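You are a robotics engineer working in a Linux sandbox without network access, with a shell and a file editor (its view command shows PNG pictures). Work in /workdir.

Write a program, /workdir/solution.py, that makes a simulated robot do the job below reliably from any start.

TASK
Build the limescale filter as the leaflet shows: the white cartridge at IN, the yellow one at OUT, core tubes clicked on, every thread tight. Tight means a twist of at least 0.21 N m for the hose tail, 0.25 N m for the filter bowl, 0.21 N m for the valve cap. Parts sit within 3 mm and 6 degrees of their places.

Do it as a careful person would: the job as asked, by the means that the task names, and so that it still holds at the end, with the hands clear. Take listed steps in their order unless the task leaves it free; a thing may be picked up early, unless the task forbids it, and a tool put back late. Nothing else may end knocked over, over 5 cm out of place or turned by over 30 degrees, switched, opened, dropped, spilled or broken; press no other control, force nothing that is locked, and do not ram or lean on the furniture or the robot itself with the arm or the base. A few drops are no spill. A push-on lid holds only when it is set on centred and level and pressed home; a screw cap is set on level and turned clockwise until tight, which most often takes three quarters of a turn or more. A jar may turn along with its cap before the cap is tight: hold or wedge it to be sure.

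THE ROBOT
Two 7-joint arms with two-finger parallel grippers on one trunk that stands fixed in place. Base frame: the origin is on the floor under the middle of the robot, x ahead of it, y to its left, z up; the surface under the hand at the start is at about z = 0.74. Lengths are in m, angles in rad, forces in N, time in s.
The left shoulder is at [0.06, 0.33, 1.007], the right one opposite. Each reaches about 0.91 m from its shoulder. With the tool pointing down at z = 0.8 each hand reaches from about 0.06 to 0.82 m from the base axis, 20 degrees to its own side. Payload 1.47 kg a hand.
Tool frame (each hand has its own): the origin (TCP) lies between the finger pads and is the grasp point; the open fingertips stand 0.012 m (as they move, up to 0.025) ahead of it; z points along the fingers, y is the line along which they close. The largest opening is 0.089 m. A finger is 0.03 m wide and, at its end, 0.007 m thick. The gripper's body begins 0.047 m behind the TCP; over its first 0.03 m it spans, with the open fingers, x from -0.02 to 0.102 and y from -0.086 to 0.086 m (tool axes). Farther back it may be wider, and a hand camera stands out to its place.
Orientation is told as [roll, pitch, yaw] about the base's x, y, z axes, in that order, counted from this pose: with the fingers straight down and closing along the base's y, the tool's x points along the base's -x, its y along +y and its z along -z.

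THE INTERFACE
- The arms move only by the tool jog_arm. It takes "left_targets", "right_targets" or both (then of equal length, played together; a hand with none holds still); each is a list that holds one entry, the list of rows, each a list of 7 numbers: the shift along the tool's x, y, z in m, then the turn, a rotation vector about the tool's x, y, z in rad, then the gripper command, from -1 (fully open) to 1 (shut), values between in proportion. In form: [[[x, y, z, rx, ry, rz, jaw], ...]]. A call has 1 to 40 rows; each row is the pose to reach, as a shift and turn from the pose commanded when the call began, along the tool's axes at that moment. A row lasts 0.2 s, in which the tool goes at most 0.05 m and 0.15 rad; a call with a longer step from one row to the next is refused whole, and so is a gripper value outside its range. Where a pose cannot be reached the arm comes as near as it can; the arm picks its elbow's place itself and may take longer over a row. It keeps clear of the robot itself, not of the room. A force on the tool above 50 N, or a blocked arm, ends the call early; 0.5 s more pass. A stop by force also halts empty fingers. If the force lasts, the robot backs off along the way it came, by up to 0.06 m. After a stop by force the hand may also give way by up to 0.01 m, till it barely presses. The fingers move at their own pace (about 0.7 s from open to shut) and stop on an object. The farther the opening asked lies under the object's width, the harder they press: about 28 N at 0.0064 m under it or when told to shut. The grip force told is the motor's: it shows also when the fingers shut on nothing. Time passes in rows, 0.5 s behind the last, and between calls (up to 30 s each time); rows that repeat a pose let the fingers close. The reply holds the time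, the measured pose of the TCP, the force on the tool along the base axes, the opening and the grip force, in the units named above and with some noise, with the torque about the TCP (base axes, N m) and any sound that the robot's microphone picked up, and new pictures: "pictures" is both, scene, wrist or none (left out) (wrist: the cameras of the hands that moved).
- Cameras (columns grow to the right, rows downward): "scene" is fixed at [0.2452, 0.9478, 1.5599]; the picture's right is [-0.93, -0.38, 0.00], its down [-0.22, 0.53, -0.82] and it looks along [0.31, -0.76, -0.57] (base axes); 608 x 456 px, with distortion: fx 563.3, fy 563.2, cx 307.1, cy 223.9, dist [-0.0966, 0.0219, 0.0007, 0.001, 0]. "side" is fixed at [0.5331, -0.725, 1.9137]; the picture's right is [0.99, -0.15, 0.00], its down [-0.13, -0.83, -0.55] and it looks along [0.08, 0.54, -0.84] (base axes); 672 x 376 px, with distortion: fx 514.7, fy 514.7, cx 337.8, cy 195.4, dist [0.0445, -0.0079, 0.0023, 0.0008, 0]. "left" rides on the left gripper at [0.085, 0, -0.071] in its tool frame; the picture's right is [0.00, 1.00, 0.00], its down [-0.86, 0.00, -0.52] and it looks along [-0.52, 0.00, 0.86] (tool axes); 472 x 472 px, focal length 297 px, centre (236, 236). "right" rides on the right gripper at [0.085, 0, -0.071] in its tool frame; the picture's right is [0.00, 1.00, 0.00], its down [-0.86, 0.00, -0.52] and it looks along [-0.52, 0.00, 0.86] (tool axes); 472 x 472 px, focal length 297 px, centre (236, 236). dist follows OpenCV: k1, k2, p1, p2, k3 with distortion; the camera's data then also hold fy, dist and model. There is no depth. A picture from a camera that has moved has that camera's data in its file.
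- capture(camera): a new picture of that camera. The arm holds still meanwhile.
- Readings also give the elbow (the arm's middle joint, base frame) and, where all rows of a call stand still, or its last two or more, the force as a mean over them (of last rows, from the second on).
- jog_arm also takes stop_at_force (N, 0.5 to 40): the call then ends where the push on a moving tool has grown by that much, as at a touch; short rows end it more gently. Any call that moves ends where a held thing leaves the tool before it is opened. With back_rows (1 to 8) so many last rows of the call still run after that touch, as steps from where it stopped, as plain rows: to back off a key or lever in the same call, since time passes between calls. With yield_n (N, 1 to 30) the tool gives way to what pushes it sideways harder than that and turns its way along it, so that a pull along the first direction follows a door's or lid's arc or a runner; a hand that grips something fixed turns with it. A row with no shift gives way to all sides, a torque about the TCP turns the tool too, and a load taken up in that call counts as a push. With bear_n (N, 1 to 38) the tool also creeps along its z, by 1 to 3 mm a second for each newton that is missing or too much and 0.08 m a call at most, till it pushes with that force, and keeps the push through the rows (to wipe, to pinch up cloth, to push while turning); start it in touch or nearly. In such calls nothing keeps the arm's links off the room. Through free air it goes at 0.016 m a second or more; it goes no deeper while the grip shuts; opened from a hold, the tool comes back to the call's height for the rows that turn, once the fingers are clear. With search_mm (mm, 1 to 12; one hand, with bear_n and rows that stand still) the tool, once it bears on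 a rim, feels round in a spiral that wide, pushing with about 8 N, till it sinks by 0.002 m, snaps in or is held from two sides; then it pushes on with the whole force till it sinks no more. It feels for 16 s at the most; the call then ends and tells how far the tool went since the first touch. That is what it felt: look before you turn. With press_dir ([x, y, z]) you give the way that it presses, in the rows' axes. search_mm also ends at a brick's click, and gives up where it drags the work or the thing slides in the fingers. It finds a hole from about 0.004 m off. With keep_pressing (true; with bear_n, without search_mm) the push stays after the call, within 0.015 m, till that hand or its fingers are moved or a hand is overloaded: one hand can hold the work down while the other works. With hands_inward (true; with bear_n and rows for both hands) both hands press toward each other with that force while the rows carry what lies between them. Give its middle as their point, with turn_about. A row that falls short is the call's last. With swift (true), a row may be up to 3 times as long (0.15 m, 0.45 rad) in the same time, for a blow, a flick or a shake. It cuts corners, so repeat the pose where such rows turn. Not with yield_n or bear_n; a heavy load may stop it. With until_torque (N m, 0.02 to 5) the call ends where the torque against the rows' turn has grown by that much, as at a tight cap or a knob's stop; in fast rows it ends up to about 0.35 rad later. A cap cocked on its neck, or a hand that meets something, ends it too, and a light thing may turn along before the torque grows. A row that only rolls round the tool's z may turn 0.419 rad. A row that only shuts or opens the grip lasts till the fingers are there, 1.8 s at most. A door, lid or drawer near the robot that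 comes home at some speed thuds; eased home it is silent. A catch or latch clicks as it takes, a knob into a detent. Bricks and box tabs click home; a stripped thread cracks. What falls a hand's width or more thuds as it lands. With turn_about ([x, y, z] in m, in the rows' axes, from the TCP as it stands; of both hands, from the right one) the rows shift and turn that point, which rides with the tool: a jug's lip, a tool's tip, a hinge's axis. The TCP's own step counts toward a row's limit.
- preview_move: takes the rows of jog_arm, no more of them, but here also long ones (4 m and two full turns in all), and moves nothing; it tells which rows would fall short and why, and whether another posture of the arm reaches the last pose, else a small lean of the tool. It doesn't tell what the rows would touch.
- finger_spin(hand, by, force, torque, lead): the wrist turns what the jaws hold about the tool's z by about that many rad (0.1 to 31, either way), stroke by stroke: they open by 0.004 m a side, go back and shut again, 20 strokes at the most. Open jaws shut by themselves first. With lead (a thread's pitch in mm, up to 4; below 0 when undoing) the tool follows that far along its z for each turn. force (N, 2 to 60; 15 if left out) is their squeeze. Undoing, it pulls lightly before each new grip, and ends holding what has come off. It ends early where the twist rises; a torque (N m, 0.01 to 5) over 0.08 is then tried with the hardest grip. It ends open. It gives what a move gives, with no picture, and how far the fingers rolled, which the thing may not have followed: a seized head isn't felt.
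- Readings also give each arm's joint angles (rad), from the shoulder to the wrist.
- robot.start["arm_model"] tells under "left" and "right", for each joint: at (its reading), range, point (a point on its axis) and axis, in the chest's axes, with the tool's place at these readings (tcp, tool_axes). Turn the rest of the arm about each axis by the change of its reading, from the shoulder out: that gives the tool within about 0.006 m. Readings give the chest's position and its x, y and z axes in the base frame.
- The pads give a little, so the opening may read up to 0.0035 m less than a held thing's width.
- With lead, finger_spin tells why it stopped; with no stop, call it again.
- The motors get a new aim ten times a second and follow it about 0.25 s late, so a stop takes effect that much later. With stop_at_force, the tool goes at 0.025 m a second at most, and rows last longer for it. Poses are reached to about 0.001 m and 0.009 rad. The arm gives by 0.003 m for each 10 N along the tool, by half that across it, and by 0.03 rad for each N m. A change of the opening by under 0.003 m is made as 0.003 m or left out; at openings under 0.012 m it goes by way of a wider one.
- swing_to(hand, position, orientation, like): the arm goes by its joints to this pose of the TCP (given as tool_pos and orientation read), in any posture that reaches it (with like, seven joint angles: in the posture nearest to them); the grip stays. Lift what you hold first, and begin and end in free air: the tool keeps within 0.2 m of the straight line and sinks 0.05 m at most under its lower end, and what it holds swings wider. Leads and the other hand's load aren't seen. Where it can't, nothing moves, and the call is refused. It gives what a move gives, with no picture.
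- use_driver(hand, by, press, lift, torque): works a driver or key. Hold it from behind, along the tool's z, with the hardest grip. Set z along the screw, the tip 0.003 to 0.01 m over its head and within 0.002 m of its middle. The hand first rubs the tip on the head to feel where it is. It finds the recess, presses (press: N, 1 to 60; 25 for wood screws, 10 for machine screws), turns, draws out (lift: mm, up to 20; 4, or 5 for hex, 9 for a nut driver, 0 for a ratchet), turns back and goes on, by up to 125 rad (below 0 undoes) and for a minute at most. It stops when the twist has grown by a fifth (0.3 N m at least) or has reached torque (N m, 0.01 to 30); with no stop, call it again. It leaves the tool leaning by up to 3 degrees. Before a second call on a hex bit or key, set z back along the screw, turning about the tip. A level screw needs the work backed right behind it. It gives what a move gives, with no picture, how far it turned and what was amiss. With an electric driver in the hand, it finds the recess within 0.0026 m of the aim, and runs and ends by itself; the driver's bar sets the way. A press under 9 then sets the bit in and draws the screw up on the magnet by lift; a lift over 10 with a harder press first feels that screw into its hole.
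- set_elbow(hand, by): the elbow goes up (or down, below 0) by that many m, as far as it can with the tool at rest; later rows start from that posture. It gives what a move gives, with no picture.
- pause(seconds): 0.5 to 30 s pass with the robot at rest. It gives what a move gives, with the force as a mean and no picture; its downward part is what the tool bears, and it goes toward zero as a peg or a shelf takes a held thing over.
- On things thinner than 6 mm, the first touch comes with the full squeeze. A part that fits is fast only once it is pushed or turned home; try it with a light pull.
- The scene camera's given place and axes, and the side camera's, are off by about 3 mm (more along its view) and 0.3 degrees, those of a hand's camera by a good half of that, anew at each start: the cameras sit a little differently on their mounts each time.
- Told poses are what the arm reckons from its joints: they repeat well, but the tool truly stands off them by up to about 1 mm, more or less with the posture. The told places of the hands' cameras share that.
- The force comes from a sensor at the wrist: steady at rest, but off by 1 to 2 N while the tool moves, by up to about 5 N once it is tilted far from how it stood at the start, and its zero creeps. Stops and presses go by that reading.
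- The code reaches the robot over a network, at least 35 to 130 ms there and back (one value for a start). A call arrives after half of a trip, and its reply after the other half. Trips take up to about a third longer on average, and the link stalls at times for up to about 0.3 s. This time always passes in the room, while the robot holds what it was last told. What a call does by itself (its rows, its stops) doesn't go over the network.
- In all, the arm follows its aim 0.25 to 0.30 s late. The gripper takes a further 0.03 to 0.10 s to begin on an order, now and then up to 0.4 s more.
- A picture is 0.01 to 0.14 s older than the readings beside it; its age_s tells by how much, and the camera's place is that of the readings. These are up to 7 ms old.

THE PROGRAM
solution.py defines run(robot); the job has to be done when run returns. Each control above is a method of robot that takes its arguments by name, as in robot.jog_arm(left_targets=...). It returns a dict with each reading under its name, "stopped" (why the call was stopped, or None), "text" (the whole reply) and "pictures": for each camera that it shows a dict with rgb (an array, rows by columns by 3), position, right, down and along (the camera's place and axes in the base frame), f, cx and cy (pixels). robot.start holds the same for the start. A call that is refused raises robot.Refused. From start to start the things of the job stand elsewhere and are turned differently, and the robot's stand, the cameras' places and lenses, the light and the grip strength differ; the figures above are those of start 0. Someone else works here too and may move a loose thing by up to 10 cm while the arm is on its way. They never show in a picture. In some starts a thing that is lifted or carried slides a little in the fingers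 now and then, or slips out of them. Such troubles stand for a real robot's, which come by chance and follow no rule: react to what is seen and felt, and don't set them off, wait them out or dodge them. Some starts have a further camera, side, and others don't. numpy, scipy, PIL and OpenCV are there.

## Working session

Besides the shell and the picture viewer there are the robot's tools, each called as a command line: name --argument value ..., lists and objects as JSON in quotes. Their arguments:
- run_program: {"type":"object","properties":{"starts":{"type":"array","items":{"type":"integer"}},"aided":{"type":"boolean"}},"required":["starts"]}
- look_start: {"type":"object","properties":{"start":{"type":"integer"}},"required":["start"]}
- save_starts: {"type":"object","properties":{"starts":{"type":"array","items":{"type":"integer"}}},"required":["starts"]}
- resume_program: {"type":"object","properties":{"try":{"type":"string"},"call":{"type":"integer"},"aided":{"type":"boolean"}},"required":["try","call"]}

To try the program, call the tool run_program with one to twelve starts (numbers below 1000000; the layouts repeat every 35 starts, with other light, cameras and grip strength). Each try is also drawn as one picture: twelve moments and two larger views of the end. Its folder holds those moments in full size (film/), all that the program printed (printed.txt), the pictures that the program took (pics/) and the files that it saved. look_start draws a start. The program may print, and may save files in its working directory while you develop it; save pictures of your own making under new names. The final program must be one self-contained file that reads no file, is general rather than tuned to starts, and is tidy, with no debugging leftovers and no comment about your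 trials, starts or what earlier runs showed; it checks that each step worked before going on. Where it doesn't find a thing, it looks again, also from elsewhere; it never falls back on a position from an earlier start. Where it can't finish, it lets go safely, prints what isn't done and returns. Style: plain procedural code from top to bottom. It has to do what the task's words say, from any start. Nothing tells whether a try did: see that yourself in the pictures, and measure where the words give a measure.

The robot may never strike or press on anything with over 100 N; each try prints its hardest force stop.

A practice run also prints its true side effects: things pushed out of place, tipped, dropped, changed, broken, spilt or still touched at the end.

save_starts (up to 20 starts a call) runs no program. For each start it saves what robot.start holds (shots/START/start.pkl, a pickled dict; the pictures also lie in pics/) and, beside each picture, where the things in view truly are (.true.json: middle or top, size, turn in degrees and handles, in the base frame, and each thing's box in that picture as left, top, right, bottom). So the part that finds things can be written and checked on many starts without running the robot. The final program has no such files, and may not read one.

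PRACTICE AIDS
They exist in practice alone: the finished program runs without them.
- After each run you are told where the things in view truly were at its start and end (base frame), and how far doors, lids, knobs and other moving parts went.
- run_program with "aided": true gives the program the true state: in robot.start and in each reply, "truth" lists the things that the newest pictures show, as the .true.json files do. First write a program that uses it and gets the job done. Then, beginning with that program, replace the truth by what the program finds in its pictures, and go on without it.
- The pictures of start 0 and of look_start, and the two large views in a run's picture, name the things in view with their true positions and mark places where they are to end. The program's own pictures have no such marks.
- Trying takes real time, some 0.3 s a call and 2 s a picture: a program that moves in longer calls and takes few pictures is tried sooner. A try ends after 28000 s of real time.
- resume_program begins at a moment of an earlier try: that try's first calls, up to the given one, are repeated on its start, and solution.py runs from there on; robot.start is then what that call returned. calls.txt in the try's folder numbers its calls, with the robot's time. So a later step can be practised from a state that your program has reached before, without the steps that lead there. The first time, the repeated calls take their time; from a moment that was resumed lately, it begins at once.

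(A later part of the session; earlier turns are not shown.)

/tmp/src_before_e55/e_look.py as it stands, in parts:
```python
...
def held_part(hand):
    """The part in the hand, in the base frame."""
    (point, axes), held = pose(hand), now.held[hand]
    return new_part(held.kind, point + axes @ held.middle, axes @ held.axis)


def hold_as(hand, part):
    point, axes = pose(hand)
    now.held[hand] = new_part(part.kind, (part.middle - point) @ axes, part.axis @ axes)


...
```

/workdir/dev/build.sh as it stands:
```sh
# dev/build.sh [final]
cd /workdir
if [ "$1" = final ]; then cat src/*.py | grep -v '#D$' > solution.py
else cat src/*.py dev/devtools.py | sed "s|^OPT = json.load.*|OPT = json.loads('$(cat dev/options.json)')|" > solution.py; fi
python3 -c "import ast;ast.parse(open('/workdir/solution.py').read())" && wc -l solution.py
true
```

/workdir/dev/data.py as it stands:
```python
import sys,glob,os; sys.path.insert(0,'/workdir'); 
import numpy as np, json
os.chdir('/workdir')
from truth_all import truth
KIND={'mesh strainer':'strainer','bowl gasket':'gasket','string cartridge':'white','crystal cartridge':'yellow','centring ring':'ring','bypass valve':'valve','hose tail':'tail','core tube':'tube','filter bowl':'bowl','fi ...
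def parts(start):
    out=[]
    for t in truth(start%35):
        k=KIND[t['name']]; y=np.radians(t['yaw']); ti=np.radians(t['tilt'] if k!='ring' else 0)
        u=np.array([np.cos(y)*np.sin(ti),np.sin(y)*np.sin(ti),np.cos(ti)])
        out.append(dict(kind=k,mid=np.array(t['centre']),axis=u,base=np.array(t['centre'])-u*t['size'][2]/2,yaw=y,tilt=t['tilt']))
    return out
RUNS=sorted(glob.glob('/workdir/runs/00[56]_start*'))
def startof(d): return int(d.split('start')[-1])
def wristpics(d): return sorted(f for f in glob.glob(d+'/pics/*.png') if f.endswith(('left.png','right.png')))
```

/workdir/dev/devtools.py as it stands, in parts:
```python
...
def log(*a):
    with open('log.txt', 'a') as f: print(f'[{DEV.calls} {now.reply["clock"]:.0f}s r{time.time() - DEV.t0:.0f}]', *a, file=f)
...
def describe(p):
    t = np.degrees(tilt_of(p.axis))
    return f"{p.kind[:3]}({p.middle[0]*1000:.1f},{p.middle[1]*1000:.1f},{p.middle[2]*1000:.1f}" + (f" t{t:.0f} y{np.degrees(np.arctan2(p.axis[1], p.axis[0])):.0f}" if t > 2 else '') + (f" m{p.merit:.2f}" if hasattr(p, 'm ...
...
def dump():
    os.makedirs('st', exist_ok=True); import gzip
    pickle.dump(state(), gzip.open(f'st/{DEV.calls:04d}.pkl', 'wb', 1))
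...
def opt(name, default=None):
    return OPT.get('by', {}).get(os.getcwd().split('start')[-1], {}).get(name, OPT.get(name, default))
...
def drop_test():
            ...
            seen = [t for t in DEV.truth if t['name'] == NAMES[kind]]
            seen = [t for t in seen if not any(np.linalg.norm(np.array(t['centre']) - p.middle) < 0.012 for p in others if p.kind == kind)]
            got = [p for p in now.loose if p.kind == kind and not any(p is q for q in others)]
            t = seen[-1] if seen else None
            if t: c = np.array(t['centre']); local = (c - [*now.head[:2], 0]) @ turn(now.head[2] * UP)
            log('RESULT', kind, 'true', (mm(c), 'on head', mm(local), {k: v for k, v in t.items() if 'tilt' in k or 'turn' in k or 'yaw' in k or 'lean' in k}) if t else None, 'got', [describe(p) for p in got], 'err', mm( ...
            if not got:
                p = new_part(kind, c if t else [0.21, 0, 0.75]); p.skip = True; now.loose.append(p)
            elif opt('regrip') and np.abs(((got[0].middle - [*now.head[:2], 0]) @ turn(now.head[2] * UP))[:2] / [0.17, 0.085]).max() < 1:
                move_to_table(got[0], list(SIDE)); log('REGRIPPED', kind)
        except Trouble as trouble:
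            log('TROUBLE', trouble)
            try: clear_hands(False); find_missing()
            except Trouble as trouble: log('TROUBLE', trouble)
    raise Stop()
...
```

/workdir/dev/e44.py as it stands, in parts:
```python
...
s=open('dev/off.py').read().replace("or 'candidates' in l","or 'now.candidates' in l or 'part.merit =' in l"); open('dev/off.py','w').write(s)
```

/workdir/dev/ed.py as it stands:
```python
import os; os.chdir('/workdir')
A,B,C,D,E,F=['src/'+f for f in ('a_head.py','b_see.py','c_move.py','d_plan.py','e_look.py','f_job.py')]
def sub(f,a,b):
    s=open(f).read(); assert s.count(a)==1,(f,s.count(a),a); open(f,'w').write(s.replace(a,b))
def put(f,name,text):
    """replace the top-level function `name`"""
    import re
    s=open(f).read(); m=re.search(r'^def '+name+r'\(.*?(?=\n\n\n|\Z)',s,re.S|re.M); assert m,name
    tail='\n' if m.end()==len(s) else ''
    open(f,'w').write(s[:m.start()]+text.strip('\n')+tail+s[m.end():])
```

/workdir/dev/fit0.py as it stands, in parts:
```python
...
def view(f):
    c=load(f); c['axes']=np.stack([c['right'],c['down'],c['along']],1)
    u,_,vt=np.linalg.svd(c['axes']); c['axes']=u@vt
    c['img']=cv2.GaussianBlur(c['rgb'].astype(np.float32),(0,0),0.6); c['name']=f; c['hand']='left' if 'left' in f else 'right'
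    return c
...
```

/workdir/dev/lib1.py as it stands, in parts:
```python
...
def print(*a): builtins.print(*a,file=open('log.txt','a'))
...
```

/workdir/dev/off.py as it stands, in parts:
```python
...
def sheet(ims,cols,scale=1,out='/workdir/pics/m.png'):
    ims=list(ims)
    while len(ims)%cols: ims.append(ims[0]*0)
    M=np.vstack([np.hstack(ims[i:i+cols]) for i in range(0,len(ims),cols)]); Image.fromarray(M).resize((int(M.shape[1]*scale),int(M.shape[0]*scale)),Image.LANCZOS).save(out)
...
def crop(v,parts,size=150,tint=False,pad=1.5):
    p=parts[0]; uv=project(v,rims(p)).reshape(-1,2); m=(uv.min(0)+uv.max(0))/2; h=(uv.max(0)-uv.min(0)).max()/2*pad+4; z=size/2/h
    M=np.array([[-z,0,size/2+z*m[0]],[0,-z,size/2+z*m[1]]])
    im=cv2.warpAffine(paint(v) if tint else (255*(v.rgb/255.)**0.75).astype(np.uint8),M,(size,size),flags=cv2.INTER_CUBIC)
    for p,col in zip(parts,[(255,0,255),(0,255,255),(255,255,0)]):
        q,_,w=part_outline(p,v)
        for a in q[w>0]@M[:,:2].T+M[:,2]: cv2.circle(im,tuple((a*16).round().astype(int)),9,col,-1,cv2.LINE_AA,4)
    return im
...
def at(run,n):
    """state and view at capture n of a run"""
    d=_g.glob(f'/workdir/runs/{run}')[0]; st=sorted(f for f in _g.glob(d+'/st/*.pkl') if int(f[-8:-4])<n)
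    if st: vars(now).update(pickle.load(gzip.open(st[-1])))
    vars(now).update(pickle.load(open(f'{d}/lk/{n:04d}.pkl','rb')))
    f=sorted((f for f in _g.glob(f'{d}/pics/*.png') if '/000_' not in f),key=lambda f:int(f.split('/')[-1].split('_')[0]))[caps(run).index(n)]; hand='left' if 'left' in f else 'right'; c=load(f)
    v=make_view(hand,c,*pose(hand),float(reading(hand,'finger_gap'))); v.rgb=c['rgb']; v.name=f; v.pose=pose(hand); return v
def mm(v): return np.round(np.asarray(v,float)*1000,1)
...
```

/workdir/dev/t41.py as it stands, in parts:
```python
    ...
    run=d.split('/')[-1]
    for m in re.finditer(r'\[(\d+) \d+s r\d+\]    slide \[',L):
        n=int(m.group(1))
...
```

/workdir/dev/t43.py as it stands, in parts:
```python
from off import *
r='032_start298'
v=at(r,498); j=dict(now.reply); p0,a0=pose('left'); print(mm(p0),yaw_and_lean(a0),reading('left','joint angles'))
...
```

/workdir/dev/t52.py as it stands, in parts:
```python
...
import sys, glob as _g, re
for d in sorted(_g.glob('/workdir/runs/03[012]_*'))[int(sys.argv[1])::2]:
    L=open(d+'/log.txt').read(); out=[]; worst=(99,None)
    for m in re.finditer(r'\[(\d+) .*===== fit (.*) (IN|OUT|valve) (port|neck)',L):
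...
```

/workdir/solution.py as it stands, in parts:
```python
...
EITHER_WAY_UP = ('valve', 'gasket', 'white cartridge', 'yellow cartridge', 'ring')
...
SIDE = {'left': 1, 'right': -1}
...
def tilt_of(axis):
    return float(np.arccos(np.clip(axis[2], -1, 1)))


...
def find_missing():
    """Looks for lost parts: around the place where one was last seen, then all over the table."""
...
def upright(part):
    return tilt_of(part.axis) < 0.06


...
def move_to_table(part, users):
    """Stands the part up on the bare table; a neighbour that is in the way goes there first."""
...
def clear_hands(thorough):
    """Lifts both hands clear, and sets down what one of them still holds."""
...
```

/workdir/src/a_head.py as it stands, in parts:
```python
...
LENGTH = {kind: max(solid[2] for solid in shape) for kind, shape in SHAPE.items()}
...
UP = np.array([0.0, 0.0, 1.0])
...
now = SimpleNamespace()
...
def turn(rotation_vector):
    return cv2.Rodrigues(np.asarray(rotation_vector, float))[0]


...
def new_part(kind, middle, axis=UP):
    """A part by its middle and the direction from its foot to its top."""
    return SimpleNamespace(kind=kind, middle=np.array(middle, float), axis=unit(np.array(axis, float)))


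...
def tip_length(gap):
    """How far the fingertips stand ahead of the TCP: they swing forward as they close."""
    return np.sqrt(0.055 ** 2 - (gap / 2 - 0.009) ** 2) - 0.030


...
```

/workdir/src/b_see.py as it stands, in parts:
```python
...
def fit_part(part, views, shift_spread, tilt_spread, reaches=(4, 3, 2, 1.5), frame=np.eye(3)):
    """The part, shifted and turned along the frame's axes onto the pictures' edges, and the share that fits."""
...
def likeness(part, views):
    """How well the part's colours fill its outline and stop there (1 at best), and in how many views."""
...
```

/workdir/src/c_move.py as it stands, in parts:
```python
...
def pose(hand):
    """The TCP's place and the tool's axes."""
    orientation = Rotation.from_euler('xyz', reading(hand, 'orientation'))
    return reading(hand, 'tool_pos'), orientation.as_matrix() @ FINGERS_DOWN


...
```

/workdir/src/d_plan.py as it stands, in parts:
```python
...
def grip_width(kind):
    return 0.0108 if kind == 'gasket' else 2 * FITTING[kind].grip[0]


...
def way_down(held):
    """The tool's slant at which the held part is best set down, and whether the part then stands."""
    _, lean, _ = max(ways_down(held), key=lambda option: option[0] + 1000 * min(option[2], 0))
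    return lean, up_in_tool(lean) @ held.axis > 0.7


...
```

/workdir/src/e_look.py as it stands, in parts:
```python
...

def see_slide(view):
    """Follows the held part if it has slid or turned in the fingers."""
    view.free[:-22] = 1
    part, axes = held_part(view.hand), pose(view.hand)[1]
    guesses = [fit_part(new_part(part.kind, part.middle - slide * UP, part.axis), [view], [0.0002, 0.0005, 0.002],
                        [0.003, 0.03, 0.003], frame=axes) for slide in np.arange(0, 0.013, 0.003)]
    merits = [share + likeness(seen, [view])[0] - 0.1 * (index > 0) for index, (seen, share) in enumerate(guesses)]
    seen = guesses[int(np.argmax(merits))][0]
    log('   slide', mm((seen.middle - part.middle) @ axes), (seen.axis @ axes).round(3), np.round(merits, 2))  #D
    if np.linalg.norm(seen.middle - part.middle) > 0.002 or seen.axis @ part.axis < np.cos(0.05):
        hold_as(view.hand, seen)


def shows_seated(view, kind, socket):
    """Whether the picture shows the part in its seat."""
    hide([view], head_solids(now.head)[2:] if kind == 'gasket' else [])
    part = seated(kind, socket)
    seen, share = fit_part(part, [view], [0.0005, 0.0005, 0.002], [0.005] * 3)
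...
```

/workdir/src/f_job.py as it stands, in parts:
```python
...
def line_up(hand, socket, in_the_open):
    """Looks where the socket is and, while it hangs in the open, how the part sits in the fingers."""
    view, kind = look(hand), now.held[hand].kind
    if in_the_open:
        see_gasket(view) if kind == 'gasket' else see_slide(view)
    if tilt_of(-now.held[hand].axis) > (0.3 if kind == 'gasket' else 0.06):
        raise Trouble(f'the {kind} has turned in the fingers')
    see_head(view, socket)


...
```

```bash
cd /workdir/dev; cat > t53.py <<'E'
from off import *
import sys, glob as _g, re
def guesses(v):
    v.free[:-22]=1
    part,(point,axes)=held_part(v.hand),pose(v.hand)
    base=[fit_part(new_part(part.kind, part.middle - slide * UP, part.axis), [v], [0.0002, 0.0005, 0.002],[0.003, 0.03, 0.003], frame=axes) for slide in np.arange(0, 0.019, 0.003)]
    pivot=point+axes[:,2]*(tip_length(grip_width(part.kind))-0.01)
    sw=[]
    for slide,angle in product((0,0.008,0.016),(-0.75,-0.6,-0.45,-0.3,-0.15,0.15,0.3,0.45,0.6,0.75)):
        R=turn(angle*axes[:,1]); sw.append(fit_part(new_part(part.kind,pivot+R@(part.middle-slide*UP-pivot),R@part.axis),[v],[0.003,0.0005,0.003],[0.003,0.06,0.003],(6,4,3,2,1.5),frame=axes))
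    f=lambda G:max(((s+likeness(p,[v])[0],p) for p,s in G),key=lambda g:g[0])
    return part,axes,f(base),f(sw)
if sys.argv[1]=='a':
    ims=[]
    for n in (505,515,526):
        v=at('032_start298',n); t0=time.time(); part,axes,b,s=guesses(v); print(n,b[0],s[0],mm((s[1].middle-part.middle)@axes),(s[1].axis@axes).round(2),time.time()-t0); ims.append(crop(v,[s[1],part],400))
    sheet(ims,3)
else:
  for d in sorted(_g.glob('/workdir/runs/03[012]_*'))[int(sys.argv[1])::2]:
    run=d.split('/')[-1]
    for m in re.finditer(r'\[(\d+) \d+s r\d+\]    slide \[',open(d+'/log.txt').read()):
        n=int(m.group(1)); v=at(run,n); part,axes,b,s=guesses(v)
        print(run,n,part.kind.replace(' ','_'),round(b[0],2),round(s[0],2),round(s[0]-b[0],2),mm(((b[1].middle-part.middle)@axes)[2]),round((s[1].axis@axes)[0],2),flush=True)
E
export OMP_NUM_THREADS=1; python3 t53.py a;  (timeout 500 python3 t53.py 0 > /tmp/a.txt &  timeout 500 python3 t53.py 1 > /tmp/b.txt; wait); cat /tmp/a.txt /tmp/b.txt | wc -l; cat /tmp/a.txt /tmp/b.txt | sort -k6 -g -r | head -24; echo; cat /tmp/a.txt /tmp/b.txt | sort -k7 -g -r | head -14
```

```text
505 0.3033317388902186 0.7329709124368484 [21.2  0.2 13.8] [-0.76  0.   -0.65] 0.5491864681243896
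515 0.2973425987838256 0.5184117484457117 [23.2 -0.2  6.4] [-0.75  0.   -0.66] 0.5524978637695312
526 0.2632812563908661 0.5238532644433911 [15.6  0.3 14.7] [-0.47  0.   -0.88] 0.47319507598876953
284
032_start294 118 strainer 0.65 1.21 0.56 0.7 0.64
032_start280 102 strainer 0.72 1.17 0.45 -0.8 0.63
031_start272 136 cap 0.76 1.2 0.44 2.0 -0.19
032_start298 505 bowl 0.3 0.73 0.43 9.2 -0.76
032_start289 121 strainer 0.53 0.96 0.43 -0.2 0.63
032_start309 122 strainer 0.72 1.14 0.42 0.7 0.63
032_start309 103 strainer 0.59 1.01 0.42 0.3 0.63
031_start267 145 strainer 0.71 1.13 0.42 -0.2 0.63
032_start300 100 strainer 0.68 1.07 0.39 -0.7 0.64
031_start276 132 strainer 0.53 0.91 0.38 0.0 0.63
032_start299 106 strainer 0.58 0.95 0.37 -0.8 0.67
032_start286 143 strainer 0.52 0.9 0.37 0.2 0.63
031_start250 116 strainer 0.6 0.96 0.37 0.6 0.63
032_start295 92 strainer 0.44 0.8 0.36 -0.7 0.64
031_start250 135 strainer 0.64 1.0 0.36 0.7 0.65
032_start298 127 strainer 0.59 0.93 0.33 0.5 0.7
031_start272 116 strainer 0.24 0.57 0.33 0.3 0.62
031_start279 115 strainer 0.33 0.65 0.32 0.9 0.64
031_start267 187 strainer 0.49 0.81 0.32 -0.1 0.64
032_start280 122 strainer 0.38 0.69 0.31 1.1 0.64
032_start309 85 valve 0.71 1.01 0.3 -1.6 0.69
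032_start298 449 ring 1.09 1.38 0.29 -0.4 0.05
031_start253 142 strainer 0.43 0.7 0.27 0.8 0.65
032_start298 109 strainer 0.44 0.7 0.25 0.1 0.64

031_start250 98 valve 0.66 0.72 0.07 21.3 0.16
031_start272 79 valve 0.8 0.87 0.07 19.4 0.15
032_start286 105 valve 0.88 1.04 0.16 19.2 0.42
032_start295 71 valve 0.69 0.75 0.06 19.1 0.1
032_start299 81 valve 0.65 0.69 0.04 19.0 0.17
031_start279 134 cap 0.56 0.7 0.14 18.8 0.27
030_start240 90 valve 0.73 0.82 0.08 18.5 0.15
031_start253 104 valve 0.85 0.95 0.11 17.9 0.11
031_start258 103 valve 0.7 0.87 0.17 17.4 -0.1
032_start306 119 strainer 0.32 0.56 0.24 17.2 0.62
032_start294 409 tube 0.75 0.82 0.08 17.1 0.13
031_start272 97 strainer 0.49 0.68 0.19 17.1 0.63
031_start267 205 cap 0.76 0.82 0.06 16.5 0.22
030_start229 156 tube 0.93 0.99 0.06 16.5 0.08
```

```bash
cat /tmp/a.txt /tmp/b.txt | grep -E "tube|cartridge|bowl|tail" | sort -k6 -g -r | head -10; echo;  cat /tmp/a.txt /tmp/b.txt | grep -E "tube|cartridge|bowl|tail" | sort -k4 -g | head -10; cd /workdir; grep -h "   slide" runs/03[012]_*/log.txt | sed 's/.*slide \[ *//; s/\].*//' | awk '$3>2.5 || $3<-2.5 || $1>2 || $1<-2' | tr '\n' ';'
```

```text
032_start298 505 bowl 0.3 0.73 0.43 9.2 -0.76
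032_start306 347 tube 0.75 0.93 0.18 0.5 0.07
032_start280 417 white_cartridge 1.06 1.24 0.18 0.5 0.0
031_start279 378 tube 1.12 1.27 0.15 11.1 0.12
031_start267 412 tube 0.76 0.9 0.14 1.3 0.14
032_start298 362 tube 1.2 1.34 0.13 0.3 0.13
031_start250 444 white_cartridge 0.91 1.04 0.13 1.0 0.01
030_start229 130 tube 0.94 1.07 0.13 0.3 0.13
031_start246 203 tail 0.77 0.88 0.11 1.1 0.06
030_start224 122 tube 0.92 1.03 0.11 2.1 0.12

032_start298 505 bowl 0.3 0.73 0.43 9.2 -0.76
032_start309 290 tail 0.63 0.67 0.03 0.4 -0.48
032_start309 520 tube 0.68 0.71 0.03 -0.7 -0.17
031_start279 357 tube 0.73 0.78 0.05 0.9 0.14
032_start296 194 tail 0.73 0.78 0.04 0.7 0.69
032_start296 353 tube 0.74 0.76 0.02 0.7 0.12
032_start298 343 tube 0.74 0.7 -0.03 0.9 -0.13
031_start250 383 tube 0.75 0.85 0.09 1.4 0.14
032_start294 409 tube 0.75 0.82 0.08 17.1 0.13
032_start295 404 tube 0.75 0.68 -0.08 0.2 0.11
0.  -0.6 12.7;-0.2 -0.7  3.3;-0.2  1.   4.7;-0.2  0.6 10.3;
```

View /workdir/pics/m.png

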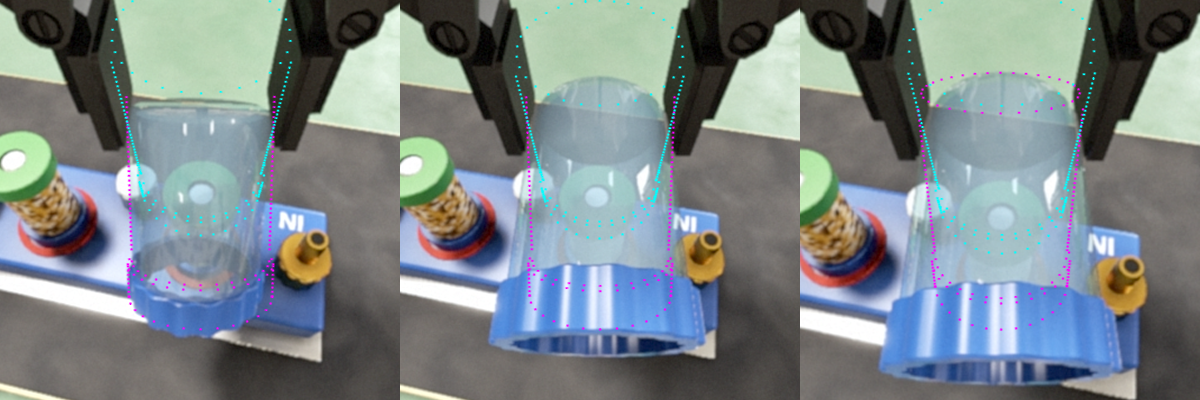

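```bash
cd /workdir/dev; cat > e57.py <<'E'
from ed import *
put(E,'see_slide','''
def see_slide(view):
    """Follows the held part if it has slid or turned in the fingers; a long one may swing far out between the pads."""
    view.free[:-22] = 1
    part, (point, axes), guesses = held_part(view.hand), pose(view.hand), []
    pad = point + 0.012 * axes[:, 2]
    for slide, angle in product(np.arange(5) * 0.003, np.arange(-4, 5) * 0.22 if LENGTH[part.kind] > 0.06 else [0]):
        swing, swung = turn(angle * axes[:, 1]), angle != 0
        start = new_part(part.kind, pad + swing @ (part.middle - slide * UP - pad), swing @ part.axis)
        seen, share = fit_part(start, [view], [0.003 if swung else 0.0002, 0.0005, 0.002],
                               [0.003, 0.06 if swung else 0.03, 0.003], frame=axes)
        guesses.append((share + likeness(seen, [view])[0] - (0.3 if swung else 0.1 * (slide > 0)), seen))
    _, seen = max(guesses, key=lambda guess: guess[0])
    log('   slide', mm((seen.middle - part.middle) @ axes), (seen.axis @ axes).round(3), round(_, 2))  #D
    if np.linalg.norm(seen.middle - part.middle) > 0.002 or seen.axis @ part.axis < np.cos(0.05):
        hold_as(view.hand, seen)
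''')
s=open(E).read().replace("swing, swung = turn(angle","tilt, swung = turn(angle").replace("pad + swing @ (part.middle - slide * UP - pad), swing @ part.axis","pad + tilt @ (part.middle - slide * UP - pad), tilt @ part.axis"); open(E,'w').write(s)
E
python3 e57.py; cat > t54.py <<'E'
from off import *
import sys, glob as _g, re
for d in sorted(_g.glob('/workdir/runs/03[012]_*'))[int(sys.argv[1])::2]:
    run=d.split('/')[-1]
    for m in re.finditer(r'\[(\d+) \d+s r\d+\]    slide \[',open(d+'/log.txt').read()):
        n=int(m.group(1)); v=at(run,n); h=now.held[v.hand]
        if LENGTH[h.kind]<0.06: continue
        t0=time.time(); see_slide(v); g=now.held[v.hand]
        if g is not h: print(run,n,h.kind,mm(g.middle-h.middle),g.axis.round(2),way_down(g),round(time.time()-t0,1),flush=True)
E
export OMP_NUM_THREADS=1; (timeout 500 python3 t54.py 0 > /tmp/a.txt &  timeout 500 python3 t54.py 1 > /tmp/b.txt; wait); cat /tmp/a.txt /tmp/b.txt; cd ..; awk 'length>120 && !/#D$/ {print FILENAME": "FNR}' src/*.py
```

```text
031_start253 388 tube [ 0.  -0.8  2.1] [ 0.  0. -1.] (np.float64(0.004638917003316349), np.True_) 0.9
031_start253 518 bowl [-0.1 -1.3  1.7] [-0.01 -0.   -1.  ] (np.float64(-0.008849161914064907), np.True_) 1.2
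031_start253 567 bowl [ 0.2 -0.2  2.2] [ 0.  0. -1.] (np.float64(0.0026113888351453197), np.True_) 1.2
031_start267 575 bowl [-0.2 -0.7  3.3] [-0.  0. -1.] (np.float64(-0.0004055349541472869), np.True_) 1.3
031_start276 474 yellow cartridge [-0.1 -0.6  2.1] [ 0.  0. -1.] (np.float64(0.0021872375966234085), np.True_) 1.0
031_start276 555 bowl [-0.1 -1.4  2.1] [-0.02  0.   -1.  ] (np.float64(-0.01730377452280811), np.True_) 1.2
031_start276 592 bowl [-0.2  1.   4.7] [-0.01 -0.01 -1.  ] (np.float64(-0.007396749759891602), np.True_) 1.2
032_start280 582 bowl [-0.1  1.4  1.9] [-0.01  0.   -1.  ] (np.float64(-0.009169499932425945), np.True_) 0.6
032_start298 397 white cartridge [ 0.1 -0.7  2.1] [-0.02 -0.   -1.  ] (np.float64(-0.016778039892390968), np.True_) 1.0
032_start298 505 bowl [21.3 -1.1  5. ] [-0.76  0.   -0.65] (np.float64(-0.8658879022677336), np.True_) 1.4
032_start298 660 bowl [-0.  -0.2  2.4] [-0.  0. -1.] (np.float64(-0.002441959660225532), np.True_) 1.2
032_start300 502 bowl [-0.1 -0.6  2. ] [ 0. -0. -1.] (np.float64(0.004049937101408082), np.True_) 0.9
030_start225 184 tube [ 0.  -0.6 12.7] [ 0.01 -0.   -1.  ] (np.float64(0.007343822516954127), np.True_) 0.9
031_start250 538 bowl [-0.1  1.1  1.8] [-0. -0. -1.] (np.float64(-0.0024507360567906787), np.True_) 1.2
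031_start258 482 bowl [0.  0.9 2.4] [ 0.02  0.   -1.  ] (np.float64(0.015381340754712786), np.True_) 1.2
032_start286 623 bowl [-0.2  0.6 10.3] [-0.01  0.01 -1.  ] (np.float64(-0.010389754996307551), np.True_) 1.2
032_start294 588 bowl [-0.1  0.3  2.1] [-0.  0. -1.] (np.float64(-0.002994924604764569), np.True_) 1.1
```

```bash
cd /workdir/dev; python3 - <<'E'
from ed import *
sub(E,"if np.linalg.norm(seen.middle - part.middle) > 0.002 or","if np.linalg.norm(seen.middle - part.middle) > 0.0025 or")
sub('dev/devtools.py',"            elif opt('regrip') and","""            elif opt('regrip') == 2:
                part = got[0]
                for k in range(5):
                    if upright(part) or (kind in EITHER_WAY_UP and tilt_of(-part.axis) < 0.06): break
                    try:
                        move_to_table(part, list(SIDE))
                    except Trouble as trouble:
                        log('TROUBLE', trouble); clear_hands(isinstance(trouble, ArmTrouble)); find_missing()
                    new = [p for p in now.loose if p.kind == kind and not any(p is q for q in others)]
                    if not new: break
                    part = min(new, key=upright)
                log('STOOD', kind, k, describe(part))
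            elif opt('regrip') and""")
E
cd ..; python3 - <<'E'
import json
d={"drops":4,"regrip":2,"near":0.3,"only":[]}
by={"317":dict(d,kinds=["valve"]),"318":dict(d,kinds=["valve","tube"]),"320":dict(d,kinds=["tube","strainer"]),"322":dict(d,kinds=["valve","strainer"]),"325":dict(d,kinds=["tube","cap"]),"326":dict(d,kinds=["valve","white cartridge","tube"])}
json.dump({"troubles":20,"real":14000,"by":by},open('dev/options.json','w'))
E
sh dev/build.sh; tail -c 0 solution.py; grep -n "^OPT" solution.py | cut -c1-200
```

```text
2259 solution.py
2172:OPT = json.loads('{"troubles": 20, "real": 14000, "by": {"317": {"drops": 4, "regrip": 2, "near": 0.3, "only": [], "kinds": ["valve"]}, "318": {"drops": 4, "regrip": 2, "near": 0.3, "only": [], "
```

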